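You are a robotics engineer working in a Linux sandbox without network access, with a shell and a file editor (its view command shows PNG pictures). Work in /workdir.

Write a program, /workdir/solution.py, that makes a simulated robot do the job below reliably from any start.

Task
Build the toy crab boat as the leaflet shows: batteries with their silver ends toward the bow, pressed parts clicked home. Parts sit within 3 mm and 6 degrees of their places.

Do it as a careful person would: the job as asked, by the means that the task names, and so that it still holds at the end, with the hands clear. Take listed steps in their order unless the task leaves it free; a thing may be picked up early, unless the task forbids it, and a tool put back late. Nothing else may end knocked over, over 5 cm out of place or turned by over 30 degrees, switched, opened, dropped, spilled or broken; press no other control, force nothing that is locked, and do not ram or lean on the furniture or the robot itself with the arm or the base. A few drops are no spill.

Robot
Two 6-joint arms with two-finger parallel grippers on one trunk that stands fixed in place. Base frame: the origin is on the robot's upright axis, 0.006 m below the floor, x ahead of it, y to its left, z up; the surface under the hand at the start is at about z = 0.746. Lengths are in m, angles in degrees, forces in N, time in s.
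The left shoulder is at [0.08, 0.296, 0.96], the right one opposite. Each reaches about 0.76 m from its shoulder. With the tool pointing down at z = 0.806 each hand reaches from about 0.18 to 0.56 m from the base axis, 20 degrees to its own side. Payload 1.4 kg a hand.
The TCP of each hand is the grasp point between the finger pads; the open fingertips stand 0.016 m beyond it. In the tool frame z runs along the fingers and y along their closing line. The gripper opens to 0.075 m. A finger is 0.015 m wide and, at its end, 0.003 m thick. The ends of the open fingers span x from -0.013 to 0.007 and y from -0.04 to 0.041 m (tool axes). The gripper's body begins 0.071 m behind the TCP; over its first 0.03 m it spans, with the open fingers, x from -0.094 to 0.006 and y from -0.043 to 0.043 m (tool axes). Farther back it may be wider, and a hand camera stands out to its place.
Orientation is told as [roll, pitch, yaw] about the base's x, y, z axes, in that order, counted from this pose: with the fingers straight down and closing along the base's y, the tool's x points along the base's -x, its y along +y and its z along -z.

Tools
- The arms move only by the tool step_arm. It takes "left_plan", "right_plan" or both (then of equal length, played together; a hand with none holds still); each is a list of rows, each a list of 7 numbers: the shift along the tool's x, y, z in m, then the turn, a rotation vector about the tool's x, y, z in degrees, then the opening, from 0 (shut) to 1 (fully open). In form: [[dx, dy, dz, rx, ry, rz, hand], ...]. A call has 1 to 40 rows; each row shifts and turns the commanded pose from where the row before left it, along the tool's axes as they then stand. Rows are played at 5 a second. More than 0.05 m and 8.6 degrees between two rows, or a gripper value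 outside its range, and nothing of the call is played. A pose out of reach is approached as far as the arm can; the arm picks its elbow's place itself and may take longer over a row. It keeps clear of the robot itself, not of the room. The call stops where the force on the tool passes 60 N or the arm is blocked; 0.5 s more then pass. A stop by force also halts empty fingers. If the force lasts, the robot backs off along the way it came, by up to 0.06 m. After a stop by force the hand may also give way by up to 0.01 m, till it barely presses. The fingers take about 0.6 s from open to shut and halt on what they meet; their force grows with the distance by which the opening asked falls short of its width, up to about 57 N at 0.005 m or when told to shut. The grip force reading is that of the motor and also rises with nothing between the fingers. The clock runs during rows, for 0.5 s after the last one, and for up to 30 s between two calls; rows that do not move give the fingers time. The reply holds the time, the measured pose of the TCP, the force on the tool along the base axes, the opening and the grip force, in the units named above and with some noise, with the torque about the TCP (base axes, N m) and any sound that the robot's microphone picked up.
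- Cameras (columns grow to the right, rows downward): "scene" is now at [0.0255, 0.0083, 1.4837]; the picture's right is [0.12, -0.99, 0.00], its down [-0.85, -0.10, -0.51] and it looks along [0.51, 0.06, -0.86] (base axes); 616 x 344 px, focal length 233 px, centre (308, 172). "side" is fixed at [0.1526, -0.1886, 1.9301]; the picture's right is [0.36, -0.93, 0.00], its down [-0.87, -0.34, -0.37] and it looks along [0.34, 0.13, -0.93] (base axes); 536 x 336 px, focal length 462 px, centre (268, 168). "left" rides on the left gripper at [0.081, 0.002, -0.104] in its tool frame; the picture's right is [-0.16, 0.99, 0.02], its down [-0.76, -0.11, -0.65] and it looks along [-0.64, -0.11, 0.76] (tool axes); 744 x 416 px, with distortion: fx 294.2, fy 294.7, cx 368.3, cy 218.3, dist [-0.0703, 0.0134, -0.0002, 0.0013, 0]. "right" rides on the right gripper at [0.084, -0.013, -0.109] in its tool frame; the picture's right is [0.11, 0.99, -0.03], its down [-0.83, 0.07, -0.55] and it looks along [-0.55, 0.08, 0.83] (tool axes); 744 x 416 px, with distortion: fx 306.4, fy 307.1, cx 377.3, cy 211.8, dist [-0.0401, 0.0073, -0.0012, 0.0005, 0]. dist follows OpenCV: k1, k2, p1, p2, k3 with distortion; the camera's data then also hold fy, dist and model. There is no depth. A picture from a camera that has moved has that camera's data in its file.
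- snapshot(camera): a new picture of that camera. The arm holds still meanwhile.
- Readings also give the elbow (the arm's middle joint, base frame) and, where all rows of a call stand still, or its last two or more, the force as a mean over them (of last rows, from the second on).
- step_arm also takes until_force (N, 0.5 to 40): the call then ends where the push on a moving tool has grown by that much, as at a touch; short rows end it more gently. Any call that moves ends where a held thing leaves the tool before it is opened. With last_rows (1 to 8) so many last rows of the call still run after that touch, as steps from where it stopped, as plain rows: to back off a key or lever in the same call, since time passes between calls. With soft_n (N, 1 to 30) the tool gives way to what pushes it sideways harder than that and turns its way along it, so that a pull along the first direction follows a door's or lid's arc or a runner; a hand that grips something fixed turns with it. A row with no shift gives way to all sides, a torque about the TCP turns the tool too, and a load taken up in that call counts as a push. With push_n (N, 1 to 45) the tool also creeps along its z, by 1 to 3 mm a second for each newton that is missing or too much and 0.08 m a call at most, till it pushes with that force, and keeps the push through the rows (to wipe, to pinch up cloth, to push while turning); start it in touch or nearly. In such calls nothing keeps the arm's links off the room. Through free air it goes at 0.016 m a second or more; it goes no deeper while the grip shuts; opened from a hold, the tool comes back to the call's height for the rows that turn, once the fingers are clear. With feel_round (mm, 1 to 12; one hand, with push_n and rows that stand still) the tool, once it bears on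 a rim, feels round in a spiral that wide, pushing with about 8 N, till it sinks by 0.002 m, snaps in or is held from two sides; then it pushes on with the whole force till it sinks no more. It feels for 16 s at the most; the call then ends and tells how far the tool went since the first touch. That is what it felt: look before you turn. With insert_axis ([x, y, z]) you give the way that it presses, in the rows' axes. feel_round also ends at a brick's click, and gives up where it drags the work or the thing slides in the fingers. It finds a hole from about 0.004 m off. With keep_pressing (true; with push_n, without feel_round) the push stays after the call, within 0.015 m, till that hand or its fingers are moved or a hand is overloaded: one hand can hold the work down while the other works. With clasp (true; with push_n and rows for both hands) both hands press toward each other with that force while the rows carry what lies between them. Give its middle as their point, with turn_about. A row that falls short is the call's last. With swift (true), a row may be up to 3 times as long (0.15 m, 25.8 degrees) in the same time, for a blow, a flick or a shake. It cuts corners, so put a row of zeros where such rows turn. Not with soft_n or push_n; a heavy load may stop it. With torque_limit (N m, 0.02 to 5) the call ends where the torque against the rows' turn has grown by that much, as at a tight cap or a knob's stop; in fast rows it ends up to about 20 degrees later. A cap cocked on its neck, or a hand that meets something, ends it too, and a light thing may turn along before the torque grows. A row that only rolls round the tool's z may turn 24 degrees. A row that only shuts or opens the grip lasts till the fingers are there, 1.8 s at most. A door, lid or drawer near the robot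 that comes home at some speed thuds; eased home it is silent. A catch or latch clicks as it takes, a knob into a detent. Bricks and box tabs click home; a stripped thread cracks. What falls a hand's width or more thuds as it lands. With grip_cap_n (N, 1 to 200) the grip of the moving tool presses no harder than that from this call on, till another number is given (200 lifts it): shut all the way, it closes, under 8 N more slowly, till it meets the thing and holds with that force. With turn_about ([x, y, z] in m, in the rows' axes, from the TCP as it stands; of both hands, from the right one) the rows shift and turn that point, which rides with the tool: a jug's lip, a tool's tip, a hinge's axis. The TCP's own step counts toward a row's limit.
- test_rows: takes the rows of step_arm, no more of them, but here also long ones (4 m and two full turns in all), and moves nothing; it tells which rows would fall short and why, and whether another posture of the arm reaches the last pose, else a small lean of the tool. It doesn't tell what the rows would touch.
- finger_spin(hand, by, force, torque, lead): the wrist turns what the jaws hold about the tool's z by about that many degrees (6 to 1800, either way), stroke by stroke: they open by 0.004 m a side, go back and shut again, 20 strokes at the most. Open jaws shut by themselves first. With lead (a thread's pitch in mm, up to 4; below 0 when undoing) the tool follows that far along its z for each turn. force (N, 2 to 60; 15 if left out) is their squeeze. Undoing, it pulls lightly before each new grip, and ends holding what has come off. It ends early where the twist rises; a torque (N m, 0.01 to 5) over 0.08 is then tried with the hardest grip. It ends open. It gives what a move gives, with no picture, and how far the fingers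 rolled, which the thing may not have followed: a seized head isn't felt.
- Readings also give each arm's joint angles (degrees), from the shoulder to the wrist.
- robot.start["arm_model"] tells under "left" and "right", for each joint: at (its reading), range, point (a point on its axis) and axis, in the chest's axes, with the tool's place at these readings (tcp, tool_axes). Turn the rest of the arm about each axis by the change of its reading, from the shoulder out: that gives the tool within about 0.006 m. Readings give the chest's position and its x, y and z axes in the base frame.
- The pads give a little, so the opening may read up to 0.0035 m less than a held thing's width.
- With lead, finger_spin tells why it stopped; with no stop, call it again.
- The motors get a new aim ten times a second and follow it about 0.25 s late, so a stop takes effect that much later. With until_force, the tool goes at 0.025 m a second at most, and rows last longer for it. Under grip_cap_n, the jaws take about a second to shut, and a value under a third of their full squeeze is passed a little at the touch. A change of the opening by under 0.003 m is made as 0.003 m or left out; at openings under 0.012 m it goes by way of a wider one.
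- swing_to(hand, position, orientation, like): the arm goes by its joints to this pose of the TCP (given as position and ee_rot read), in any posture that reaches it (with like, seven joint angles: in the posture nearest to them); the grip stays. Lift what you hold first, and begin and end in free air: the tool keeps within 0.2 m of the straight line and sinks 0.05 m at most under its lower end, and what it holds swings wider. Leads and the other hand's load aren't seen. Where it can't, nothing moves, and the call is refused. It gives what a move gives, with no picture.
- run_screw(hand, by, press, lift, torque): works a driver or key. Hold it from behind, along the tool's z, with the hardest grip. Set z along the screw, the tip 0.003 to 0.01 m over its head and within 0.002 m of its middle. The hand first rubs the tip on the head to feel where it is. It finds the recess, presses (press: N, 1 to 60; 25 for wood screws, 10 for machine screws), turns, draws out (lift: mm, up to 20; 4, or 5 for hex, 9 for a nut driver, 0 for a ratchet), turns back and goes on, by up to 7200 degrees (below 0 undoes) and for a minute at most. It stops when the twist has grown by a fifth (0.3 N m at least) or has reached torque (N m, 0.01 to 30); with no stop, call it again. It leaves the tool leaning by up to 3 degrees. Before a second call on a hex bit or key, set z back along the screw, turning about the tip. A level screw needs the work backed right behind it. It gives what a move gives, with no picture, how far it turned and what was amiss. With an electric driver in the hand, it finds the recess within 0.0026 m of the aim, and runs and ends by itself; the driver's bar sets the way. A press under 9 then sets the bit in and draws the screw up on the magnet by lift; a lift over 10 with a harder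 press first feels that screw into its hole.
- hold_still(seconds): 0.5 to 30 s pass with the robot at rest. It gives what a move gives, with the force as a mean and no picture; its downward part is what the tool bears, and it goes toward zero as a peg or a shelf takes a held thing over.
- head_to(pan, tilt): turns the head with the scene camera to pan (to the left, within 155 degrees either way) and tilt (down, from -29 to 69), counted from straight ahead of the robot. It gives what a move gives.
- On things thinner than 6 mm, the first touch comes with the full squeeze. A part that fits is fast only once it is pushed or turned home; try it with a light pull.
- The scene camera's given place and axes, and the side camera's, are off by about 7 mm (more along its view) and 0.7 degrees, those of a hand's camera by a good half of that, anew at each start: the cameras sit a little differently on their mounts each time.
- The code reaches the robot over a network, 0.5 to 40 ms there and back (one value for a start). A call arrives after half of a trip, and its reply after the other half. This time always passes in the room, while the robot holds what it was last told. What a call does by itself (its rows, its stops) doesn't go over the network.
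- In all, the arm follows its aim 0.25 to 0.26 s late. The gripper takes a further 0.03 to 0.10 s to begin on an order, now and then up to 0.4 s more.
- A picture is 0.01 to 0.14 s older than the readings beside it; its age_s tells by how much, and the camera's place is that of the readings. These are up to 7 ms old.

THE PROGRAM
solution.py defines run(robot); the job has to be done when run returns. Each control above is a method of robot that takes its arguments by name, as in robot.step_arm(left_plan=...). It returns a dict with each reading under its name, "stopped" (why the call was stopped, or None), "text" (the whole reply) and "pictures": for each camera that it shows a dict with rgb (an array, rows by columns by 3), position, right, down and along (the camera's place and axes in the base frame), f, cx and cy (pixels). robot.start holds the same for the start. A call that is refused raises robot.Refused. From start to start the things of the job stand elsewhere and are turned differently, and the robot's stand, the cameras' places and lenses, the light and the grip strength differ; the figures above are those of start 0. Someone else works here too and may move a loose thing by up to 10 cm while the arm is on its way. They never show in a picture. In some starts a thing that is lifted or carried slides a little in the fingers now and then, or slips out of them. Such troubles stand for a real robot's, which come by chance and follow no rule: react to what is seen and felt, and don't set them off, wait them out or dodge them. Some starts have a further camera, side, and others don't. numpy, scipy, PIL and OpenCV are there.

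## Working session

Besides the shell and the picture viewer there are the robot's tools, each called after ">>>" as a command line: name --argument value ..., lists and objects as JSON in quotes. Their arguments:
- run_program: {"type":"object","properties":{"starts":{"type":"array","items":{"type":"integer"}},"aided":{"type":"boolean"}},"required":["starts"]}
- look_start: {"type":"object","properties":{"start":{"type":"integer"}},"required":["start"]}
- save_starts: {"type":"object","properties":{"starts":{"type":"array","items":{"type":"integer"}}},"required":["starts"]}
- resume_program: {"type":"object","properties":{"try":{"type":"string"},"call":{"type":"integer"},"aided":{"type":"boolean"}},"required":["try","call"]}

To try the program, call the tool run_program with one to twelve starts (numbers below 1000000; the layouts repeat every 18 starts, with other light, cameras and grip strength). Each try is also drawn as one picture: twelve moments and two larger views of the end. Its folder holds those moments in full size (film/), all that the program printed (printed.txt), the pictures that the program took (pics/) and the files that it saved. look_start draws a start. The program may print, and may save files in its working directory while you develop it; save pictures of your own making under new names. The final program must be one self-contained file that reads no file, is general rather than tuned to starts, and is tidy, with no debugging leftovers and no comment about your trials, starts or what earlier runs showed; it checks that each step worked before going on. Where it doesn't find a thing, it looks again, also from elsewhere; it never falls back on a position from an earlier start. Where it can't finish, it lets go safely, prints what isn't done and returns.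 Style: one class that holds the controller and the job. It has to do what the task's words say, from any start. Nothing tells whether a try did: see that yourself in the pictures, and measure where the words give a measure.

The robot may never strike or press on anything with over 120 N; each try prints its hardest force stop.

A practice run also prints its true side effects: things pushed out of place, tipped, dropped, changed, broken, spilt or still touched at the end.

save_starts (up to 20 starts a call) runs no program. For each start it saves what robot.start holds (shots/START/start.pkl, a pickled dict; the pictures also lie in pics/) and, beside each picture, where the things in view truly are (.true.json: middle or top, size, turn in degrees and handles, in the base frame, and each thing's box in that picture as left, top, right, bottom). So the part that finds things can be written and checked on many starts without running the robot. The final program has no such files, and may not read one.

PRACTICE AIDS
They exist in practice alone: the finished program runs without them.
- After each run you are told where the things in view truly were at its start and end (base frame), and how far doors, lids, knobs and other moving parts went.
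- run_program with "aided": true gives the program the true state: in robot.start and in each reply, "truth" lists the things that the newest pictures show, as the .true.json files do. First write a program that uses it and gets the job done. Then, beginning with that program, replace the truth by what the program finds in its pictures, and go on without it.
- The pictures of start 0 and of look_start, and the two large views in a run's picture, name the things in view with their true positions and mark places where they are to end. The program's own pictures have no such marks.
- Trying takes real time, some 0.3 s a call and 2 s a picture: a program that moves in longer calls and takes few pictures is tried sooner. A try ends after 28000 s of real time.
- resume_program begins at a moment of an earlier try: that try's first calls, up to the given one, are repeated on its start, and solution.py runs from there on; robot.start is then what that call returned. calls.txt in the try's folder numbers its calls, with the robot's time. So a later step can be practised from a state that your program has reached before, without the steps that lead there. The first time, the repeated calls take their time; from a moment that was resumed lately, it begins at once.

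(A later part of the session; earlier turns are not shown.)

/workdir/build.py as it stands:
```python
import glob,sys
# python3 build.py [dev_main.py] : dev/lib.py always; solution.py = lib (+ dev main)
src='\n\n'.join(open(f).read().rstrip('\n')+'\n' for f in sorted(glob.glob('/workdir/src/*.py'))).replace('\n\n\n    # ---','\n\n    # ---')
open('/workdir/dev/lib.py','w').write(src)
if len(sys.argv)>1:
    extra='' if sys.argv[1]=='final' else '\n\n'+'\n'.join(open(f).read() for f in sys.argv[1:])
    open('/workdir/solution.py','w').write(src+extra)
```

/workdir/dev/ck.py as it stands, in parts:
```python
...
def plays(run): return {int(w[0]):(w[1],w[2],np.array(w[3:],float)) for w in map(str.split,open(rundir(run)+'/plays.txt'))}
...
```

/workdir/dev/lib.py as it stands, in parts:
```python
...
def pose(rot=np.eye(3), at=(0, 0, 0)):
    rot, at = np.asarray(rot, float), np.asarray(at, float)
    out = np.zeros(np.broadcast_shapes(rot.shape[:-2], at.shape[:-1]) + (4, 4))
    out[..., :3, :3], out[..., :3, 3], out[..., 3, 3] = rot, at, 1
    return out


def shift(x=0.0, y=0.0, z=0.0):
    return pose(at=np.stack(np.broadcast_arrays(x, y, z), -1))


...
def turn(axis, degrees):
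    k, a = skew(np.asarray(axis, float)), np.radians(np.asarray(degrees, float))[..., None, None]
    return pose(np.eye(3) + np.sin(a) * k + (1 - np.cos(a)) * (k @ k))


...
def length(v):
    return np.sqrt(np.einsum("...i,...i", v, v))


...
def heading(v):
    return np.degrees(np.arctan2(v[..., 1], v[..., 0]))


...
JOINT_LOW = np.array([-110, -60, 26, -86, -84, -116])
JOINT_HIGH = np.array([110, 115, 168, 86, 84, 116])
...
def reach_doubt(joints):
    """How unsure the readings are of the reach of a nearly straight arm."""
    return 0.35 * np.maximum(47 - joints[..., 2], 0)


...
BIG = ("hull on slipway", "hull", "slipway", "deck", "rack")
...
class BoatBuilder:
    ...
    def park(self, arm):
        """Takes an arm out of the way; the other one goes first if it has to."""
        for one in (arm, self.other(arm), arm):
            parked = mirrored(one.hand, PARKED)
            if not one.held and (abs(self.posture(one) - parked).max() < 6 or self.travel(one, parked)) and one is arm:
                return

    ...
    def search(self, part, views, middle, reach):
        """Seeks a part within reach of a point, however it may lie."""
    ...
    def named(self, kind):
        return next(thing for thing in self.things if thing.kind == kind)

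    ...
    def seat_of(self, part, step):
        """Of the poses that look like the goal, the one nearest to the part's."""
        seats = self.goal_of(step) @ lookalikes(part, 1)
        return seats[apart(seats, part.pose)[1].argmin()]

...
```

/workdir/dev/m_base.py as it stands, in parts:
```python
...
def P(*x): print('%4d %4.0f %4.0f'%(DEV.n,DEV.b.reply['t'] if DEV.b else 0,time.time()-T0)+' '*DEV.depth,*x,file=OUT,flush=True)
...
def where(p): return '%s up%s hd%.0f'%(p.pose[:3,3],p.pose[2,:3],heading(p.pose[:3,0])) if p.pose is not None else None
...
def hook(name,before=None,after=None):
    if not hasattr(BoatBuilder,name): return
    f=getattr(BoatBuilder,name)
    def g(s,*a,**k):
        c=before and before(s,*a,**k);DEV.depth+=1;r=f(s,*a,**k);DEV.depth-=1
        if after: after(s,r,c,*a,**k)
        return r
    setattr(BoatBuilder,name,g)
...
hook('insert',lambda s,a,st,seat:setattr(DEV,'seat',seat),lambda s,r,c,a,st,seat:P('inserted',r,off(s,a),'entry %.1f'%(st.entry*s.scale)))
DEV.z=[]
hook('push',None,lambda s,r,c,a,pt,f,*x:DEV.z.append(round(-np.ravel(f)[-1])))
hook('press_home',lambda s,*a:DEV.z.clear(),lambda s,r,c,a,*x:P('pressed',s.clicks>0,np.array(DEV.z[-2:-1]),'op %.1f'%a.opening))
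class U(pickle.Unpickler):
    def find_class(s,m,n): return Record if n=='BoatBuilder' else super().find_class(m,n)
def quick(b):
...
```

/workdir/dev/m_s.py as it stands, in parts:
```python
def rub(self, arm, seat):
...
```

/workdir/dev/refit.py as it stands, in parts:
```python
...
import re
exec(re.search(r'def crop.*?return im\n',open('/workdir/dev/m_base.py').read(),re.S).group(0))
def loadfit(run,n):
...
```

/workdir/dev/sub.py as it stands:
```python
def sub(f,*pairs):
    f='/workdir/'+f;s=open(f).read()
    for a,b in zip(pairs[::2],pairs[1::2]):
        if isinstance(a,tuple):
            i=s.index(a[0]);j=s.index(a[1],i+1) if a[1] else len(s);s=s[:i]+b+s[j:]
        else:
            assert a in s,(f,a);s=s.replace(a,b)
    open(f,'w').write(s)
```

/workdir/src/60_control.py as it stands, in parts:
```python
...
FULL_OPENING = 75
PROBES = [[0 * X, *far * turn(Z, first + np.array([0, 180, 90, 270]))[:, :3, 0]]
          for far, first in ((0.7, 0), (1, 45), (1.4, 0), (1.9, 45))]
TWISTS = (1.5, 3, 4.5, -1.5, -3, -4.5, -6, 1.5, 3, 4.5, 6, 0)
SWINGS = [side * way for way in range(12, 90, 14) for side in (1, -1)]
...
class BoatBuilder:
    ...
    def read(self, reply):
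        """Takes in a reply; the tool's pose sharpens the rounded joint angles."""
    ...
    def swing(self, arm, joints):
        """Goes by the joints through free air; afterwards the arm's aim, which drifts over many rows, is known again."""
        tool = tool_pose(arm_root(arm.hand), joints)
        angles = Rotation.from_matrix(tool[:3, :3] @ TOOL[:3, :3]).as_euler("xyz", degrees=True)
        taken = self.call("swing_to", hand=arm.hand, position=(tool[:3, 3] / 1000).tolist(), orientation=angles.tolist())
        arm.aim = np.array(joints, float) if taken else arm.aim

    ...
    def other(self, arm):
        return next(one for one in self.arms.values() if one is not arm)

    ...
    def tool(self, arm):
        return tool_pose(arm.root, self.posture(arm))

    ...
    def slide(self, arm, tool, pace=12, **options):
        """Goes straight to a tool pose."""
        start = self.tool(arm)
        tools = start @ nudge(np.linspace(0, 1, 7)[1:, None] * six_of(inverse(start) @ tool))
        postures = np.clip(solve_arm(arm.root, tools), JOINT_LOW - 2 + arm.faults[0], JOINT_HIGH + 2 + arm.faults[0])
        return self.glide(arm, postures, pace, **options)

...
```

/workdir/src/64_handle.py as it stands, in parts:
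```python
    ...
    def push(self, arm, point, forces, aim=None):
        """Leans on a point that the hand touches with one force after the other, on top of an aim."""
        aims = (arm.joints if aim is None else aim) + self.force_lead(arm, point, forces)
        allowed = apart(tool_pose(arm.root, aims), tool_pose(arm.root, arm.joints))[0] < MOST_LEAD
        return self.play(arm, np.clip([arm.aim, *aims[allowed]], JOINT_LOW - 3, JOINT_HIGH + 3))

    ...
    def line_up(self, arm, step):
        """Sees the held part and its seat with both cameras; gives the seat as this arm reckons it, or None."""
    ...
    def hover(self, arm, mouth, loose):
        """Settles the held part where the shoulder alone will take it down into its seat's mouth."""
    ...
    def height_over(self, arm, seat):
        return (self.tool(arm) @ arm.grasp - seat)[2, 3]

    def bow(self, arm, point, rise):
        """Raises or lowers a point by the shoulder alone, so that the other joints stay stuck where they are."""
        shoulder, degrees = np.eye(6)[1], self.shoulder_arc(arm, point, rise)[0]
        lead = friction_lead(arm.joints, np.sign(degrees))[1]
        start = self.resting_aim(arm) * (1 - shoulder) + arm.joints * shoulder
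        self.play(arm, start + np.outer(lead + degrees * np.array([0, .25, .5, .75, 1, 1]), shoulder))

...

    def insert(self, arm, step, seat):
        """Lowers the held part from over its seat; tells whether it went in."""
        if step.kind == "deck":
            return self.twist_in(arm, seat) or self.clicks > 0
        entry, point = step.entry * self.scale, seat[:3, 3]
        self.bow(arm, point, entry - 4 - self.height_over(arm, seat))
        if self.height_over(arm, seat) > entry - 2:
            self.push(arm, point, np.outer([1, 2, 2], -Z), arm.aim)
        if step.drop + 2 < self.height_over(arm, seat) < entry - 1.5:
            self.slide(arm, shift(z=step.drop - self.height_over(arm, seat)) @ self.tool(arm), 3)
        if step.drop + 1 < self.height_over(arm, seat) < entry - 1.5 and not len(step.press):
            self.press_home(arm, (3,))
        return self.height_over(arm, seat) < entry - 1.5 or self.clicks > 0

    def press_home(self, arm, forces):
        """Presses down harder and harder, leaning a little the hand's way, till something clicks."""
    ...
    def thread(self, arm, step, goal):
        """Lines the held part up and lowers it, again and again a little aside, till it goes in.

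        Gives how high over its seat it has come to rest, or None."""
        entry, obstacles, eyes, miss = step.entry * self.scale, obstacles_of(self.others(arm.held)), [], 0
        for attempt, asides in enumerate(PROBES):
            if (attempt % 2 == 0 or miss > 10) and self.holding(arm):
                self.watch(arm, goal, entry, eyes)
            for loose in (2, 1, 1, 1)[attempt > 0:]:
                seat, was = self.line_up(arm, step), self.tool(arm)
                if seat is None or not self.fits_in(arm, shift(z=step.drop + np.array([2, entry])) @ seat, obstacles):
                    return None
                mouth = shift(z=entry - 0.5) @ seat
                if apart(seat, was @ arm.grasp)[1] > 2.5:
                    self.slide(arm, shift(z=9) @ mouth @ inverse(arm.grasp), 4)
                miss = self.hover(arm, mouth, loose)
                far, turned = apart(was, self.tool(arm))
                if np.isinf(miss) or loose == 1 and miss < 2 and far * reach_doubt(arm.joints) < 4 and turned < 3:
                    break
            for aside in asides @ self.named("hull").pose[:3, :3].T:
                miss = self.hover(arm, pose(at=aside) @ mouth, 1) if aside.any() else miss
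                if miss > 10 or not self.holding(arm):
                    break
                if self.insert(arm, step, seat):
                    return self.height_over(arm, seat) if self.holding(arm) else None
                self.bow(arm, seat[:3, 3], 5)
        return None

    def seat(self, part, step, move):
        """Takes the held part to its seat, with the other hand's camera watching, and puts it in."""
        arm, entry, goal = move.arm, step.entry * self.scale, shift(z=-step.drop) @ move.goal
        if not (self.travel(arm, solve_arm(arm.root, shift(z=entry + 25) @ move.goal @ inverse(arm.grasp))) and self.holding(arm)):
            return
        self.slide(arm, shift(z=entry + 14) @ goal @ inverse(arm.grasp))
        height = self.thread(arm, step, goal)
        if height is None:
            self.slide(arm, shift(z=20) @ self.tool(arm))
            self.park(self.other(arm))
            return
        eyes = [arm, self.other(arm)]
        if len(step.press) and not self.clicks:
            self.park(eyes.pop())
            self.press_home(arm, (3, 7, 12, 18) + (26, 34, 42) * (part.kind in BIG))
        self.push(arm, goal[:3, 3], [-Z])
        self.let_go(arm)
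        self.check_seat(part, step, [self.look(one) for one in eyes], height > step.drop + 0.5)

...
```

```bash
cd /workdir/dev && awk '$1>=1485 && $1<=1700' ../runs/041_start28/log.txt | grep -v refit | sed -E 's/ +/ /g' | cut -c1-150 | head -40; cat ../src/50_plan.py | sed -n '/^def posture_cost/,/^def /p;/^STEPS/,/^$/p;/^def new_step/,/^$/p;/^def plan_view/,/^def /p;/^HOLDS/,/^$/p'
```

```text
1493 2315 2616 pick mast [415.5 67.5 0. ] up[-0. 0. 1.] hd137 right c10 w8 op24 tilt 15>15 to[ 486.2 -213.3 78.9]
1504 2340 2633 picked True op 6.0 37.2
1512 2362 2672 slid True 22 [1.6 1.6]
1522 2378 2717 settle 10 9.7
1534 2390 2750 settle 10 19.5
1546 2403 2781 settle 10 17.9
1558 2416 2811 settle 10 18.5
1560 2419 2817 inserted False [ 0.9 3.5 41.2 -5.9 2.5 2.6] entry 12.7
1571 2432 2846 settle 10 17.8
1573 2435 2853 inserted False [ 0.5 3.6 41.2 -5. 2. 2.5] entry 12.7
1584 2448 2882 settle 10 17.8
1586 2451 2889 inserted False [ 0.4 4. 41.2 -5.3 2.1 2.5] entry 12.7
1597 2464 2918 settle 10 16.8
1599 2467 2924 inserted False [ 0.7 5. 40.9 -5.5 2.2 2.6] entry 12.7
1610 2481 2955 settle 10 14.0
1612 2484 2961 inserted False [ 0.3 4.4 40.7 -4.9 2.5 1.6] entry 12.7
1625 2498 2997 settle 10 15.1
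1637 2511 3029 settle 10 17.6
1649 2524 3063 settle 10 18.8
1651 2527 3071 inserted False [ 0. 2.5 40.2 -5.2 3.7 1.6] entry 12.7
1662 2540 3103 settle 10 16.8
1664 2543 3109 inserted False [ 0.7 4. 40.5 -6.2 3. 3. ] entry 12.7
1675 2556 3141 settle 10 15.5
1677 2560 3147 inserted False [ 0.4 3.2 40.5 -5.9 3. 2.8] entry 12.7
1688 2573 3178 settle 10 17.3
1690 2576 3185 inserted False [ 0.4 3.8 40.5 -6.4 2.7 3.9] entry 12.7
def posture_cost(arm, tools):
    """How awkward tool poses are for an arm; infinite where they are out of its reach."""
    joints = solve_arm(arm.root, tools) - arm.faults[0]
    room = np.min([joint_room(joints), 72 - abs(joints[..., 4]), 220 - joints[..., 2] - joints[..., 3],
                   camera_room(arm.root, tools, joints)], 0)
    return np.where(room > 1, 24 / (abs(room) + 3) + (joints[..., 4] / 45) ** 4 + reach_doubt(joints), np.inf)


# ---------------------------------------------------------------- grips

def all_round(centre, width, cost=0, ways=range(0, 180, 15)):
HOLDS = {
    "ballast": [((0, 0, 12), Y, 23.6, 0), ((0, 0, 12), X, 53.6, 0), ((0, 0, 7.6), Z, 15.3, 1)],
    "motor": [((0, 0, 12), Y, 23.6, 0), ((0, 0, 14), Y, 23.6, 1.5), ((1.1, 0, 17), X, 29.7, 5), ((0, 0, 9), Z, 18, 1)],
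    "battery": [((0, 0, 0), Y, 13.6, 0), ((0, 0, 0), X, 48.4, 3)],
    "rudder": FLATS["rudder"] + all_round((0, 0, 34), 13.4, 5, range(45, 136, 15))
              + [((-14.5, y, 19), turn(Z, -8 * np.sign(y))[:3, 0], 42.4, 4 * abs(y)) for y in (-2.4, -1.7, 1.7, 2.4)]
              + [((1, 0, 30.2), Z, 23.7, 2)],
    "deck": [((46.1, 0, 13), X, 49.4, 1), ((32, 0, 13), Y, 43.2, 3), ((-13.1, 0, 16), Y, 46.6, 0)],
    "creel": [((0, 0, 18), Y, 38.4, 0), ((0, 0, 11.5), X, 30, 4)],
    "drum": [((0, 0, 0), X, 17.4, 0), ((0, 0, 0), Y, 52, 3)],
    "hatch": all_round((0, 0, 15), 11.6) + [((0, 0, 7), X, 34.1, 3), ((0, 0, 7), Y, 40, 3)],
    "mast": all_round((0, 0, 10), 15.8, 0) + all_round((0, 0, 32), 7.1, 1) + all_round((0, 0, 65), 6.5, 2),
    "ring": [((0, 0, 5.8), X, 35, 0)],
    "wheelhouse": [((0, 0, 33), Y, 50.2, 0), ((0, 0, 33), X, 56.2, 0.5), ((0, 0, 21), Z, 41.8, 2),
                   *[((0, y, 35), Y, 3.3, 3) for y in (-23.4, 23.4)], *[((x, 0, 35), X, 3.3, 3) for x in (-26.4, 26.4)]],
    "roof": all_round((-16.1, 0, 17.5), 11.4, 0.5) + [((0, 0, 8), Y, 55.5, 0)],
    "red light": [((0, 0, 10), X, 12.6, 0), ((0, 0, 13), X, 12.6, 1)],
    "green light": [((0, 0, 10), X, 12.6, 0), ((0, 0, 13), X, 12.6, 1)],
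    "stack": [((0, 0, 25), X, 21.4, 0)],
}
PAD_X = -2
PAD = shift(PAD_X, 0, 10)
FINGERTIP = np.array([PAD_X, 0, 15.5])
BACK_OFF = 55
LIFT = 40

def plan_view(arm, points, bodies, obstacles, others, distance, rng):
    """A posture from which an arm's camera sees the points, from another side than the other cameras, or None."""
    count, middle = 20000, points.mean(0)
    toward = unit(rng.normal(size=(count, 3)))
    toward[:, 2] = -abs(toward[:, 2])
    far = distance * rng.triangular(0.8, 0.8, 3.5, count)
    facing = turn(Z, heading(toward)) @ turn(Y, angle(toward, Z)) @ turn(Z, rng.uniform(0, 360, count))
    aside = rng.uniform((-22, -28), (3, 28), (count, 2))
    cameras = pose(at=middle - far[:, None] * toward) @ facing @ turn(X, aside[:, 0]) @ turn(Y, aside[:, 1])
    tools = cameras @ inverse(arm.mount)
    cost = posture_cost(arm, tools) / 4 + 2 * far / distance + (toward[:, 2] + 0.65) ** 2 * 4 + (toward[:, 2] > -0.25) * 5
    for other in others:
        way = unit(middle - other)
        cost += 4 * (toward @ way) ** 4 + 5 * (toward[:, :2] @ way[:2]) ** 2
    reached = np.isfinite(cost)
    for point in rng.choice(points, 12):
        cost[reached] += (cast(point, -toward[reached], bodies)[0] < far[reached]) / 2
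    order = np.argsort(cost)[:min(np.isfinite(cost).sum(), 800)]
    best = Record(cost=np.inf, posture=None)
    for some in np.array_split(order, 20):
        if not len(some) or cost[some[0]] > best.cost:
            break
        postures = solve_arm(arm.root, tools[some])
        free = np.all([arm_room(arm, obstacles, postures - (0, raised, 0, 0, 0, 0), arm.asked, 30) > 24
                       for raised in (0, 10, 22)], 0)
        for number, posture in zip(some[free], postures[free]):
            view = Record(**vars(arm.lens))
            view.pose, view.robot = cameras[number], arm_bodies(arm_frames(arm.root, posture), arm.asked, arm.mount, True)
            share = in_sight(view, points, bodies, 15).mean()
            if share > 0.2 and cost[number] + 4 * (1 - share) < best.cost:
                best = Record(cost=cost[number] + 4 * (1 - share), posture=posture, arm=arm)
    return best


# ---------------------------------------------------------------- the leaflet's steps

def cocked(part, height):
def new_step(kind, base, at, entry, drop=0, press=()):
    """A part, what it sits on and where, how far over its seat it begins to go in, how far it may sink by itself,
    and where on it to press, if it has to click."""
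    return Record(kind=kind, base=base, at=np.array(at), entry=entry, drop=drop, press=np.array(press))

STEPS = [
    new_step("ballast", "hull", (58.0, 0, 25.5), 5, drop=2),
    new_step("motor", "hull", (-123.3, 0, 25.5), 6, press=[(1, 0, 17.4)]),
    new_step("battery", "hull", (-66.2, 0, 36), 11.4, press=[(0, 0, 6.8)]),
    new_step("battery", "hull", (-6.1, 0, 36), 11.4, press=[(0, 0, 6.8)]),
    new_step("rudder", "hull", (-190.5, 0, 22.8), 18.3),
    new_step("deck", "hull", (0, 0, 69.4), 7.6, press=[(4, 0, 4.2), (-136, 0, 4.2), (60, 0, 17.3)]),
    new_step("creel", "deck", (-96.2, 0, 4.2), 5.4, drop=1),
    new_step("creel", "deck", (-136.3, 0, 4.2), 5.4, drop=1),
    new_step("drum", "deck", (-13.1, 0, 19.5), 14),
    new_step("hatch", "deck", (-54.1, 0, 5.3), 5.7),
    new_step("ring", "deck", (124.2, 0, 4.2), 15, drop=4),
    new_step("mast", "deck", (94.1, 0, 4.2), 12),
    new_step("wheelhouse", "deck", (46.1, 0, 4.2), 13),
    new_step("roof", "wheelhouse", (0, 0, 35.3), 6.5, press=[(2, 0, 10.2), (-16.1, 0, 22.2)]),
    new_step("red light", "roof", (20.1, 18, 10.2), 8.3, press=[(0, 0, 16.5)]),
    new_step("green light", "roof", (20.1, -18, 10.2), 8.3, press=[(0, 0, 16.5)]),
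    new_step("stack", "roof", (-16.1, 0, 10.2), 12),
]
```

```bash
cd /workdir && for r in runs/0[34]*_start*; do [ -f $r/log.txt ] && awk -v r=${r:5} '/===== (red|green) light$/{p=1;s=r" "$5": "} p&&/ pick /{match($0,/tilt [0-9>]+/);s=s" |"substr($0,RSTART+5,RLENGTH-5)} p&&/inserted False/{s=s"."} p&&/NOWATCH/{s=s"W"} p&&/pressed/{s=s" P"substr($5,1,1)$6} p&&/ tamp/{s=s" tamp"} p&&/misfit/{$1=$2=$3=$4="";gsub(/ +/," ");s=s $0} p&&/===== .* (True|False)/{p=0;print s}' $r/log.txt; done | sed -E 's/\[ ?-?0\. -?0\. -?0\. -?0\. -?0\. -?0\.\]/ok/' | cut -c1-150; awk '$1>=338 && $1<=352 && $3=="left"{print $1,$2,$17,$18,$19,"aim",$23,$24,$25}' runs/047_start56/plays.txt
```

```text
033_start14 red:  |27>64...... PF[18] [ 3.5 -0.5 0.3 0.4 0.1 0.4] tamp |30>31 PT[7] ok
033_start14 green:  |13>75 PT[7] ok
033_start16 red:  |19>18 |27>64 |25>66 PT[7] ok
033_start16 green:  |37>56 PF[18] [-0.7 -2.7 -0.4 0.5 -0.4 -0.3] |1>1
033_start2 red:  |17>17 |27>64. |26>64 |26>63 |26>63 |26>64 |25>63 |26>63. |26>62 |26>62 |27>62 |26>61 |2>87.......
038_start18 red:  |36>55 PT[18] ok
038_start18 green:  |37>55 PT[12] ok
040_start27 red:  |3>3 |37>54 PT[7] ok
040_start27 green:  |42>50.. PT[7] ok
040_start29 red:  |37>55 PT[7] ok
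040_start29 green:  |37>55 PT[7] ok
041_start28 red:  |3>3 |37>56 PT[12] ok
041_start28 green:  |27>66 PT[12] ok
041_start41 red:  |3>3 |37>55 PT[18] ok
041_start41 green:  |39>50. PT[12] ok
041_start53 red:  |31>60 PT[12] ok
041_start53 green:  |41>50W.. PT[12] ok
043_start49 red:  |36>55 PT[7] ok
043_start49 green:  |55>55 |24>65. PT[7] ok
043_start71 red:  |31>60 PT[7] ok
043_start71 green:  |41>50W PT[18] ok
045_start52 red:  |19>18 |37>54.................... |35>55 PF[18] [-0. 0.4 6. -0.2 -0.3 0. ] tamp PT[17] ok
045_start52 green:  |3>3 |37>54 |36>54.................... |36>55...................
045_start56 red:  |17>17 |37>55.......... PT[18] ok
045_start56 green:  |34>33 |37>55........ PT[12] ok
045_start63 red:  |3>3 |37>55 ok
045_start63 green:  |42>50W......... PF[18] [-3. 1.1 4.2 13. -5.7 -0.2] unsure |45>45
047_start52 red:  |24>23 |32>60....................
047_start53 red:  |31>60 PT[18] ok
047_start56 red:  |17>17 |37>55............ PF[18] [-0. 0.1 3.3 0.4 -0. 0. ] tamp PT[10] ok
338 bow 67.324 28.718 83.299 aim 69.014 28.749 83.078
339 push 67.392 28.699 83.304 aim 69.726 29.114 83.125
342 push 67.417 28.72 83.22 aim 69.738 29.136 83.334
343 push 67.419 28.704 83.301 aim 69.742 29.143 83.399
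344 push 68.298 26.928 84.252 aim 69.746 29.151 83.472
345 push 68.297 26.914 84.217 aim 69.751 29.158 83.548
346 push 68.308 27.104 83.987 aim 69.754 29.165 83.613
347 push 68.289 27.088 83.991 aim 69.699 29.063 82.649
348 push 68.143 27.379 83.818 aim 69.694 29.054 82.559
349 push 68.197 27.294 83.808 aim 69.69 29.047 82.499
350 push 68.183 27.279 83.873 aim 69.726 29.114 83.125
```

```bash
cd /workdir && sed -n '/^def grips_of/,/^def free_stops/p' src/50_plan.py | cut -c1-175 | head -130
```

```text
def grips_of(part, scale, arm, holds=HOLDS):
    """The tool poses, in a part's own frame, in which the hand can hold it."""
    body = obstacles_of([Record(mesh=part.mesh, pose=shift(z=1000))])
    depths, leans = np.array([12, 10, 7, 2]), np.r_[0:360:5, 42.5:360:90, 47.5:360:90]
    hands = pairs(pairs(turn(Y, leans), twofold(Z)), shift(-PAD_X, 0, -depths))
    rows = []
    for centre, line, width, cost in holds[part.kind]:
        down = X if line[2] else -Z
        tools = pose(np.stack([np.cross(line, down), line, down], 1), scale * np.array(centre)) @ hands
        fits = np.all([ball_room(body, shift(z=1000) @ tools, hand_balls(arm, scale * width + gap), 2) > least
                       for gap, least in ((3, 0.3), (12, 1))], 0)
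        for gap in (12, 24):
            balls = hand_balls(arm, scale * width + gap)
            fits[fits] = ball_room(body, shift(z=1000) @ tools[fits], balls[balls[:, 2] < -15], 6) > 5
        rows += [(tool, scale * width, cost + (depth / 8) ** 2, scale * np.array(centre))
                 for tool, depth in zip(tools[fits], np.resize(depths, len(tools))[fits])]
    return Record(**dict(zip(("tools", "widths", "costs", "centres"), map(np.array, zip(*rows)))))


def grip_options(arm, grips, places, rise, wanted=True):
    """The grips that an arm reaches on a part in any of the places, and can lift it by rise with."""
    upward = places[:, 2, :3] @ grips.tools[:, :3, :3]
    grip, place = np.nonzero((upward[..., 2] < 0.1) & (abs(upward[..., 1]) < 0.62) & np.reshape(wanted, (-1, 1)))
    tools = places[place] @ grips.tools[grip]
    tilt, low_eye = angle(tools[:, :3, 2], -Z), np.maximum(0.35 - tools[:, 2, :3] @ unit(arm.mount[:3, 3]), 0)
    cost = posture_cost(arm, tools) + (tilt / 40) ** 2 + (tilt / 55) ** 6 + 12 * tools[:, 2, 1] ** 2 + 12 * low_eye ** 2
    good = np.isfinite(cost)
    ends = np.array([shift(z=rise) @ tools[good], tools[good] @ shift(z=-BACK_OFF)])
    balls = np.vstack([hand_balls(arm, 30)[-len(PALM_BALLS) - 1:] + (0, 0, 0, 2), FINGER_BALLS])
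    good[good] = np.isfinite(posture_cost(arm, ends)).all(0) & (table_room(tools[good], balls) > 1.2)
    return Record(grip=grip[good], place=places[place[good]], tool=tools[good], cost=cost[good], rise=rise,
                  opening=np.full(good.sum(), np.nan))


def check_option(arm, grips, options, number, obstacles, gaps):
    """Adds to an option's cost how tight it is for the hand, with the best of the gaps beside the part."""
    tool, width = options.tool[number], grips.widths[options.grip[number]]
    balls = hand_balls(arm, width)
    room = ball_room(obstacles, tool[None], balls, 2)[0]
    if room > 1.2:
        lifted = shift(z=np.linspace(0, options.rise, 4)) @ tool
        room = min(ball_room(obstacles, lifted, balls, 12).min(), link_room(arm, obstacles, lifted[::3], 12).min())
    best = (np.inf, 0)
    for opening in np.minimum(width + 2 * np.array(gaps), FULL_OPENING) if room > 1.2 else ():
        least = min(room, ball_room(obstacles, tool @ shift(z=[0, -8, -25, -BACK_OFF]), hand_balls(arm, opening), 12).min())
        if least > 1.2:
            best = min(best, (12 / least + 4 * gaps[0] / (opening - width), opening))
    options.cost[number] += best[0]
    options.opening[number] = best[1]


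def plan_move(arm, part, start, goals, rise, obstacles, limit=np.inf):
    """The best way for one arm to take a part from start to one of the goals, if it costs less than limit."""
    grips = part.grips
    take = grip_options(arm, grips, start @ lookalikes(part, 10), LIFT)
    leave = grip_options(arm, grips, goals, rise, np.isin(np.arange(len(grips.costs)), take.grip))
    while len(leave.grip):
        least = np.full((2, len(grips.costs)), np.inf)
        hopes = [options.cost + 3 * np.isnan(options.opening) for options in (take, leave)]
        for row, options, hope in zip(least, (take, leave), hopes):
            np.minimum.at(row, options.grip, hope)
        total = least.sum(0) + grips.costs
        grip = total.argmin()
        if not total[grip] < limit:
            break
        first, second = (np.where(options.grip == grip, hope, np.inf).argmin() for options, hope in zip((take, leave), hopes))
        if np.isnan(leave.opening[second]):
            check_option(arm, grips, leave, second, obstacles, (3.5, 2))
        elif np.isnan(take.opening[first]):
            check_option(arm, grips, take, first, obstacles, (8, 5, 3))
        else:
            twin = inverse(start) @ take.place[first]
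            return Record(arm=arm, cost=total[grip], goal=leave.place[second] @ inverse(twin), hold=grips.tools[grip],
                          grip=twin @ grips.tools[grip], centre=carry(twin, grips.centres[grip]), width=grips.widths[grip],
                          opening=take.opening[first])
    return None


def best_move(arms, part, start, goals, rise, obstacles, limit=np.inf):
    best = None
    for arm in arms:
        best = plan_move(arm, part, start, goals, rise, obstacles, best.cost if best else limit) or best
    return best


def link_costs(arms, part, stops, ends, rise, obstacles=None):
    """For each stop in the open, about what it costs to move a part between there and one of the ends."""
    grips, costs = part.grips, np.full(len(stops), np.inf)
    for arm in arms:
        options, least = grip_options(arm, grips, ends, rise), np.full(len(grips.costs), np.inf)
        order = np.argsort(options.cost + grips.costs[options.grip])
        if not obstacles:
            np.minimum.at(least, options.grip, options.cost + 3)
        for number in np.r_[order[:200], order[200::len(order) // 300 + 1]]:
            if options.cost[number] + 4 < least[options.grip[number]]:
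                check_option(arm, grips, options, number, obstacles, (4,))
                least[options.grip[number]] = min(least[options.grip[number]], options.cost[number])
        for number, stop in enumerate(stops if np.isfinite(least).any() else ()):
            there = grip_options(arm, grips, stop @ lookalikes(part, 20), LIFT, np.isfinite(least))
            costs[number] = np.min(there.cost + (least + grips.costs)[there.grip], initial=costs[number])
    return costs


def free_stops(part, rests, top, obstacles, rng, count):
```

```bash
cd /workdir/dev && cat > t27.py <<'E'
import sys,glob,re,numpy as np,collections
from lib import *
np.set_printoptions(precision=2,suppress=True,linewidth=200)
D=[]
for run in sum([glob.glob(f'/workdir/runs/{p}_*') for p in sys.argv[1:]],[]):
    PL={int(l.split()[0]):np.array(l.split()[3:],float) for l in open(run+'/plays.txt')}
    for l in open(run+'/log.txt'):
        w=l.split()
        if len(w)>4 and w[3]=='pick': kind=w[4];tilt=int(re.search(r'>(\d+)',l).group(1));k=0
        if len(w)>4 and w[3]=='inserted':
            n=int(w[0]);k+=1
            if k==1: j=PL[max(m for m in PL if m<=n)][12:18]
            if w[4]=='True' or k==20: D.append((kind,j[2],tilt,k))
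for kind in dict.fromkeys(d[0] for d in D):
    print(kind,*['%d/%d:%d'%d[1:] for d in sorted(D,key=lambda d:d[1]) if d[0]==kind])
E
python3 t27.py 038 040 041 043 045
```

```text
roof 42/20:1 43/15:1 45/30:1 48/25:1 48/15:1 50/15:1 50/25:1 54/30:1 55/15:1 56/30:1 93/10:1
red 50/55:1 55/56:1 59/54:20 67/54:1 69/55:1 79/55:1 81/55:11 99/55:1 99/60:1 100/60:1 105/55:1 142/55:1
green 50/50:1 57/65:2 66/50:10 66/50:3 68/54:20 73/50:3 79/55:1 79/50:2 83/66:1 85/55:9 149/55:1
stack 42/40:11 49/20:4 51/25:2 51/30:1 52/21:1 52/25:10 63/21:1 67/20:1 69/55:3 77/30:2 94/5:1
ballast 46/0:7 47/42:3 47/5:20 50/40:5 52/10:1 52/40:1 54/15:1 67/20:2 70/20:1 93/30:2 97/25:2 103/0:1
motor 39/45:1 40/45:1 42/40:1 42/5:1 46/20:1 46/5:2 46/30:5 46/25:1 48/25:1 49/10:2 50/10:1 51/15:1 65/6:1 68/25:1 70/0:1 74/5:1 84/5:1
battery 41/27:1 43/25:1 43/15:1 43/26:1 43/27:1 46/5:1 46/27:1 46/25:1 46/28:1 47/18:1 48/30:1 50/18:1 51/15:1 51/18:1 52/20:1 52/15:1 53/18:1 54/10:1 58/45:1 61/11:1 66/25:1 96/10:1 102/10:1
rudder 33/25:6 36/10:1 40/20:1 44/30:3 49/5:1 54/0:1 69/10:2 85/15:1 86/15:1 87/15:1
deck 41/25:1 43/25:2 44/33:6 46/25:1 50/30:1 51/30:3 55/15:1 56/20:1 57/20:1 58/10:1 60/23:11 73/20:1 94/0:1
creel 35/35:11 37/45:1 38/48:3 38/43:18 40/45:1 40/35:9 40/45:4 43/35:5 43/35:1 44/10:5 45/40:1 46/20:3 46/20:3 47/40:1 48/15:2 48/30:12 48/30:9 49/15:1 50/35:1 51/25:1 54/50:6 64/40:11 76/30:1 81/10:16 81/0:1
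drum 44/25:2 49/32:1 50/25:2 51/36:5 51/25:1 56/15:3 56/18:1 95/40:1 104/15:1
hatch 46/10:7 48/15:3 49/20:1 50/40:4 50/30:1 51/30:1 55/30:3 55/30:1 56/20:1 87/0:1
ring 44/5:1 46/10:1 51/35:1 53/0:1 53/0:1 64/5:1 65/5:1 66/0:1 79/0:1 96/0:1
mast 34/60:4 50/40:5 63/25:1 67/25:1 76/25:1 81/30:1 82/30:3 83/30:1 109/60:1 135/45:2
wheelhouse 40/40:3 42/15:1 43/15:2 45/15:1 51/10:6 53/20:1 55/20:1 60/20:1 91/20:1 116/47:1
```

```bash
cd /workdir/dev && cat > t28.py <<'E'
import sys,glob,re,numpy as np,collections
D=collections.defaultdict(list)
for run in sum([glob.glob(f'/workdir/runs/{p}_*') for p in sys.argv[1:]],[]):
    for l in open(run+'/log.txt'):
        w=l.split()
        if len(w)>4 and w[3]=='pick': kind=w[4]
        if len(w)>4 and w[3]=='inserted' and 'entry' in l:
            v=[float(x) for x in re.search(r'\[(.*)\]',l).group(1).split()];D[kind,w[4]].append(v[2]-float(w[-1]))
for kind in dict.fromkeys(k for k,_ in D):
    f=np.array(D[kind,'False'] or [9])
    print(kind,'miss',len(f),np.percentile(f,[0,25,50,75,100]).round(1),'in',*sorted(np.round(D[kind,'True'],1),reverse=True)[:16])
E
python3 t28.py 038 040 041 043 045; grep -h " boat " ../runs/047_*/log.txt | sed -E 's/ +/ /g' | head
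```

```text
roof miss 1 [9. 9. 9. 9. 9.] in -3.5 -3.9 -4.0 -4.0 -4.1 -4.4 -5.1 -5.1 -5.2 -5.3 -5.6
red miss 30 [-1.5 -1.4 -1.2 -1.   0. ] in -1.6 -1.8 -1.9 -2.0 -2.1 -2.3 -2.3 -2.7 -2.8 -3.0 -7.2
green miss 62 [-1.5 -1.3 -1.  -0.5  0.9] in -1.5 -1.5 -1.6 -1.7 -1.8 -1.9 -2.6 -2.8 -2.8 -2.8
stack miss 26 [-1.5 -1.3 -0.6 -0.2  0.4] in -10.8 -11.0 -11.4 -11.7 -11.8 -11.9 -12.1 -12.4 -12.5 -12.5 -13.0
ballast miss 35 [-0.5  0.8  1.7  2.5  4.1] in -2.3 -3.3 -3.4 -3.6 -3.8 -4.4 -4.4 -4.7 -4.7 -4.7 -5.0
motor miss 6 [-1.5 -1.3 -1.2 -1.2 -1.2] in -1.8 -1.8 -1.8 -3.1 -4.1 -4.3 -4.8 -4.8 -5.0 -5.1 -5.1 -5.3 -5.3 -5.4 -6.0 -6.8
battery miss 1 [9. 9. 9. 9. 9.] in -5.3 -5.3 -5.6 -5.6 -5.7 -5.8 -5.8 -6.0 -6.0 -6.1 -6.2 -6.2 -6.3 -6.6 -6.7 -7.6
rudder miss 8 [-0.9  0.5  3.2  7.7 12.2] in -17.2 -17.4 -18.1 -19.0 -19.3 -19.6 -19.6 -19.6 -20.1 -20.6
deck miss 19 [-4.8 -3.7 -3.3 -1.2  0.1] in -3.9 -4.3 -5.0 -5.2 -5.6 -6.0 -6.0 -6.1 -6.7 -6.8 -6.8 -7.0 -7.2
creel miss 102 [-1.3 -0.4  0.1  1.   6.1] in -1.8 -2.3 -2.5 -2.7 -2.9 -3.3 -3.4 -4.2 -4.3 -4.6 -4.7 -4.7 -4.8 -4.9 -5.1 -5.2
drum miss 8 [-3.1 -1.5 -1.  -0.6  0.4] in -10.9 -12.9 -13.5 -13.7 -13.8 -14.3 -14.5 -15.1 -16.1
hatch miss 18 [-1.5 -1.  -0.8 -0.6  2.3] in -2.1 -4.5 -5.1 -5.1 -5.2 -5.3 -5.3 -5.5 -5.6 -5.6
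ring miss 1 [9. 9. 9. 9. 9.] in -10.4 -10.5 -10.6 -11.4 -11.4 -11.4 -11.4 -11.4 -13.1 -13.3
mast miss 20 [-1.5 -0.7 14.3 27.8 28.5] in -11.0 -11.2 -11.8 -11.9 -11.9 -12.1 -12.2 -12.2 -12.2 -12.4
wheelhouse miss 8 [-0.7  0.6  3.1  3.2  3.5] in -11.7 -11.8 -12.7 -12.7 -12.8 -13.0 -13.3 -13.5 -13.9 -14.0
 183 318 365 boat [0. 0. 0.]
1102 1608 2032 boat [ 0.3 -3.4 0. ]
 702 1038 1231 boat [-2.2 -2. 0.2]
 165 324 342 boat [0. 0. 0.]
1470 2043 2459 boat [ 2.8 -1.4 0.1]
```

```bash
cd /workdir && for r in runs/04[0135]*_start*; do awk -v r=${r:5} '/ pick /{k=$5;n=0;s=""} k=="creel"&&/inserted/{n++;match($0,/\[.*\]/);t=substr($0,RSTART,RLENGTH);gsub(/ +/," ",t);if(n%5==1||/True/)s=s t; if((/True/||n==20)&&n>5)print r,n,s}' $r/log.txt; done | cut -c1-220; sed -n '/"creel"/,+8p' src/35_shapes.py | head -30 | cut -c1-160; grep -n -i -B1 -A3 "96.2" src/35_shapes.py | cut -c1-170
```

```text
040_start29 16 [-0.4 -0. 4.7 -0.8 -1.2 0.7][-0. -0.3 4.8 -1.4 -0.5 0.4][ 0.1 -0.5 4.1 -2.5 -0.6 1.2][ 0.3 -0.5 -0.2 -1.7 -1.9 -0.1]
041_start28 9 [-0.9 -0.3 6.2 2.8 2.9 0.4][ 0.7 -2.1 10.7 6.3 4. 0.9][-1.1 1. 3.4 5.1 2.7 0.2]
041_start28 11 [ 0.3 -0.5 5.3 -4.1 -2.9 -0.1][ 1. -0.8 6.1 -5.1 -2.2 -0.3][-0.6 -0.3 2.8 -4.3 -4.7 -1. ]
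041_start28 12 [ 1.1 -1.2 8.6 5.7 5.7 0.5][-1.1 1.2 4.8 3.4 2.8 1.4][-0.2 -0.3 5.2 1.1 1. 1. ][-1. -0.1 0.9 1.8 1.2 -0.5]
041_start41 6 [ 1.1 1.8 6. -0.2 2. -0. ][-1. -1. 1.1 -0.7 1.2 -0. ]
043_start49 18 [ 0.2 0.3 5.2 -2. -0.2 -0.3][ 0.2 0.6 6.8 -0.3 -0.5 0.1][ 0.9 -0.4 5.3 -0.5 -0.3 -0.3][-1.4 -0.1 4.2 1. -1. 0.6][-2.7 -0.8 -0. 1.8 -1.7 0.5]
043_start49 9 [-0.3 -1.5 5.6 0.3 -2. 0.2][-0.9 -1.1 6. -0.9 -0.4 -0.4][ 1.5 0.3 2.7 -1.2 -0.3 -0.9]
043_start71 11 [ 0.3 0.1 5.9 0.3 -0.5 0. ][ 2. 0.2 10.9 0.2 -0.7 0.3][ 0.8 -0.4 3.8 -1.2 1.1 0.1]
    "creel": design(creel_shape(), twofold(Z)),
    "hatch": design(hatch_shape(), twofold(Z), mimics=turn(Z, [0, 90])),
    "ballast": design(ballast_shape(), pairs(twofold(X, z=7.8), twofold(Z))),
    "battery": design(battery_shape(), axis=X, mimics=twofold(Z)),
    "ring": design(ring_shape(), twofold(X, z=5), Z),
    "rudder": design(rudder_shape(), usual=3),
    "stack": design(stack_shape(), axis=Z, mimics=twofold(X, z=17.5)),
    "drum": design(drum_shape(), twofold(Z), Y),
    "motor": design(motor_shape(), twofold(X, z=9), mimics=twofold(Z, 1.1)),
46-    return [loft(tray, ["brown", "white", "brown", "white", "wood"]),
47:            *[fence("black", x, long, wide, frame, top, high) for x in (-136.3, -96.2)],
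48-            fence("white", -54.1, 32.3, 38.4, 3.2, top, 11.0),
49-            *[slab("black", cheek, -thick, thick, shift(-13.1, y) @ turn(Z, a) @ ALONG_Y, (6, top + 4))
50-              for y in (-out, out) for a in (0, 180)],
```

```bash
cd /workdir && rm -rf /tmp/src_bak6 && cp -r src /tmp/src_bak6 && grep -n "^BIG\|^FLATS\|LIGHT" src/*.py | head; python3 - <<'E'
import sys;sys.path.insert(0,'dev')
from sub import sub
sub('src/60_control.py','''PROBES = [[0 * X, *far * turn(Z, first + np.array([0, 180, 90, 270]))[:, :3, 0]]
          for far, first in ((0.7, 0), (1, 45), (1.4, 0), (1.9, 45))]
''','''PROBES = ((0, 0), (0, 0.8, -0.8), (0, -0.8, 0.8), (0, 1.5, -1.5), (0, -1.1, 1.1), (0, 2, -2))
LIGHTS = ("red light", "green light")
''')
sub('src/50_plan.py','''    return np.where(room > 1, 24 / (abs(room) + 3) + (joints[..., 4] / 45) ** 4 + reach_doubt(joints), np.inf)
''','''    stretch = reach_doubt(joints) + 0.07 * np.clip(62 - joints[..., 2], 0, 15)
    return np.where(room > 1, 24 / (abs(room) + 3) + (joints[..., 4] / 45) ** 4 + stretch, np.inf)
''')
sub('src/64_handle.py','''    def insert(self, arm, step, seat):
''','''    def rub(self, arm, seat, depth):
        """Leans a part that rests on its seat's rim this way and that, ever harder, till it has sunk to that depth."""
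        point, aim, last = seat[:3, 3], arm.aim, 0 * Z
        ways = turn(Z, heading(point - arm.root[:3, 3]))[:3, :2].T
        along, across = -np.sign(ways @ (self.tool(arm) @ arm.grasp - seat)[:3, 3])[:, None] * ways
        for way, beyond in ((along, -0.7), (across, 1.5), (-across, 1.5), (across, -0.3), (along, 0.7), (-along, 0.7)):
            for force in np.outer((1.2, 1.6, 2, 2.5, 3, 3.5), way):
                off = (self.tool(arm) @ arm.grasp - seat)[:3, 3]
                if off[2] > depth and off @ way < beyond and not self.clicks:
                    if not self.push(arm, point, [*np.linspace(last, force, 3 + int(length(force - last)))[1:], force], aim):
                        return
                    last = force
        self.push(arm, point, [last / 2, 0 * Z, 0 * Z], aim)

    def caught(self, arm, step):
        """Whether the held light is seen to be on its peg, on which it hardly sinks before it is pressed."""
        seen = self.line_up(arm, step) is not None
        return seen and length((arm.held.pose - self.seat_of(arm.held, step))[:2, 3]) < 1.3

    def insert(self, arm, step, seat):
''','''        if self.height_over(arm, seat) > entry - 2:
            self.push(arm, point, np.outer([1, 2, 2], -Z), arm.aim)
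''','''        if self.height_over(arm, seat) > entry - 2.5:
            self.push(arm, point, np.outer([1, 2, 2], -Z), arm.aim)
        if step.kind in LIGHTS:
            return self.clicks > 0 or self.caught(arm, step)
        if entry - 2.5 < self.height_over(arm, seat) < entry + 5:
            self.rub(arm, seat, entry - 2.5)
''','''        for attempt, asides in enumerate(PROBES):
''','''        outward = turn(Z, heading(goal[:3, 3] - arm.root[:3, 3]))[:3, 0]
        for attempt, asides in enumerate(PROBES):
''','''            for aside in asides @ self.named("hull").pose[:3, :3].T:
                miss = self.hover(arm, pose(at=aside) @ mouth, 1) if aside.any() else miss
''','''            for number, aside in enumerate(asides):
                miss = self.hover(arm, pose(at=aside * outward) @ mouth, 1) if number else miss
''','''                self.bow(arm, seat[:3, 3], 5)
        return None
''','''                self.bow(arm, seat[:3, 3], 6)
                self.swing(arm, np.clip(arm.aim, JOINT_LOW - 2, JOINT_HIGH + 2))
        return None
''','''        height = self.thread(arm, step, goal)
        if height is None:
            self.slide(arm, shift(z=20) @ self.tool(arm))
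            self.park(self.other(arm))
            return
        eyes = [arm, self.other(arm)]
        if len(step.press) and not self.clicks:
            self.park(eyes.pop())
            self.press_home(arm, (3, 7, 12, 18) + (26, 34, 42) * (part.kind in BIG))
''','''        height, eyes = self.thread(arm, step, goal), [arm, self.other(arm)]
        if height is not None and len(step.press) and not self.clicks:
            self.park(eyes.pop())
            self.press_home(arm, (3, 7, 12, 18) + (26, 34, 42) * (part.kind in BIG))
        if height is None or step.kind in LIGHTS and not (self.clicks or self.caught(arm, step)):
            self.slide(arm, shift(z=20) @ self.tool(arm))
            self.park(self.other(arm))
            return
''')
s=open('dev/m_base.py').read()
s=s.replace("DEV.z=[]\n","""DEV.z=[]
def rt(s,a,seat,d): return ((s.tool(a)@a.grasp-seat)[:3,3]-(d+2.5)*Z)@turn(Z,heading(seat[:3,3]-a.root[:3,3]))[:3,:3]
hook('rub',lambda s,a,seat,d:(DEV.n,rt(s,a,seat,d)),lambda s,r,c,a,seat,d:P('rub',DEV.n-c[0],c[1],rt(s,a,seat,d)))
hook('caught',None,lambda s,r,c,a,st:P('caught',r,a.held and (a.held.pose-s.seat_of(a.held,st))[:3,3]))
""",1)
open('dev/m_base.py','w').write(s)
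E
cat dev/m_q.py; cat dev/sm
```

```text
src/40_edges.py:4:LIGHTS = np.array([(1, 1, 1), (.8, .74, .68), (.6, .52, .42), (.45, .33, .2)])
src/40_edges.py:114:def fit_edges(views, scene, bodies, movers, reaches=(6, 3), stretch=1e-6, focus=None, lights=LIGHTS[:1]):
src/45_find.py:5:BIG = ("hull on slipway", "hull", "slipway", "deck", "rack")
src/45_find.py:267:                    (20, 12, 6, 3) if big else (6, 3), stretch, lights=LIGHTS[:4 if raised else 1])
src/50_plan.py:129:FLATS = {"mast": [((0, y, 97.4), X, 3.6, 0) for y in (-19, 19)],
src/62_look.py:111:                fit = fit_edges(views, self.scene() + [TABLE], boat, movers, (20, 12, 6), lights=LIGHTS)
src/62_look.py:132:        return fit_edges(views, self.scene() + [TABLE], bodies, movers, reaches, focus=focus, lights=LIGHTS[:4 if raised else 1])
def run(robot):
    b=begin(robot);done=sum(bool(t.fitted) for t in b.things if t.kind not in('hull','leaflet'))
    if done+int(DEV.steps)<17: b.review=lambda:[]
    left=b.assemble(STEPS[done:done+int(DEV.steps)]);P('LEFT',len(left))
    for a in b.arms.values(): b.park(a)
#!/usr/bin/env python3
# sm RUN... : one line per step
import sys,re,glob
for run in sys.argv[1:]:
  for d in sorted(glob.glob('/workdir/runs/'+(run if '_' in run else run+'_*'))):
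    print('##',d[14:]);cur=''
    for l in open(d+'/log.txt'):
        if not re.match(r' *\d+ +\d+ +\d+ ',l): continue
        n,t,rt,r=l.split(None,3);r=re.sub(r' +',' ',r.strip()).replace('[ ','[').replace('. ',' ').replace(' ]',']');w=r.split()
        if w[0]=='=====':
            if w[-1] in('True','False'): print(cur,'' if w[-1]=='True' else 'FAILED');cur=''
            else: cur and print(cur);cur=f'{n} '+' '.join(w[1:])+':'
        elif w[0]=='pick': m=re.search(r'(left|right) (c\d+ w\d+)',r);cur+=f' <{n}{m[1][0].upper()} {m[2]}>'
        elif w[0]=='picked': cur+=' nopick' if w[1]=='False' else ''
        elif w[0]=='inserted': cur+=' in' if w[1]=='True' else ' x'
        elif w[0]=='pressed': cur+=' P'+w[1][0]+r[r.index('['):r.index(']')+1]
        elif w[0]=='misfit': cur+=' m'+r[7:]
        elif w[0]=='locate': cur+=' loc'+w[1][0]
        elif w[0]=='search': cur+=' s'+w[1]
        elif w[:3]==['slid','True','2'] and float(w[3][1:])<4: pass
        elif w[0]=='!': cur+=' !'+re.sub(r'stopped in row \d+ |heard: ','',r[2:])[:38]
        elif w[0] not in('refit','settle'): cur+=f' {n}:'+r[:60]
    print(cur,'end',n,t,rt)
```

```bash
cd /workdir && sed -i 's/^LIGHTS = ("red/SIDE_LIGHTS = ("red/' src/60_control.py && sed -i 's/ in LIGHTS/ in SIDE_LIGHTS/' src/64_handle.py && python3 - <<'E'
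s=open('dev/sm').read()
s=s.replace("        elif w[0]=='misfit'","        elif w[0]=='rub': cur+=' r'+w[1]\n        elif w[0]=='caught': cur+=' c'+w[1][0]+(r[r.index('['):] if '[' in r else '')\n        elif w[0]=='misfit' and not re.search('[1-9]',r): cur+=' ok'\n        elif w[0]=='misfit'",1)
open('dev/sm','w').write(s)
E
python3 build.py dev/m_base.py dev/m_q.py && python3 -c "import ast;ast.parse(open('solution.py').read())" && cd dev && (timeout 500 python3 dry.py 1 2>&1 | tail -25 | cut -c1-150)
```

```text
1 |batt:l8S r15 |G:|ring:l21 r13 |mast:l21 |roof:l9 r11 |red :l14 l24 |gree:r29 t190
```

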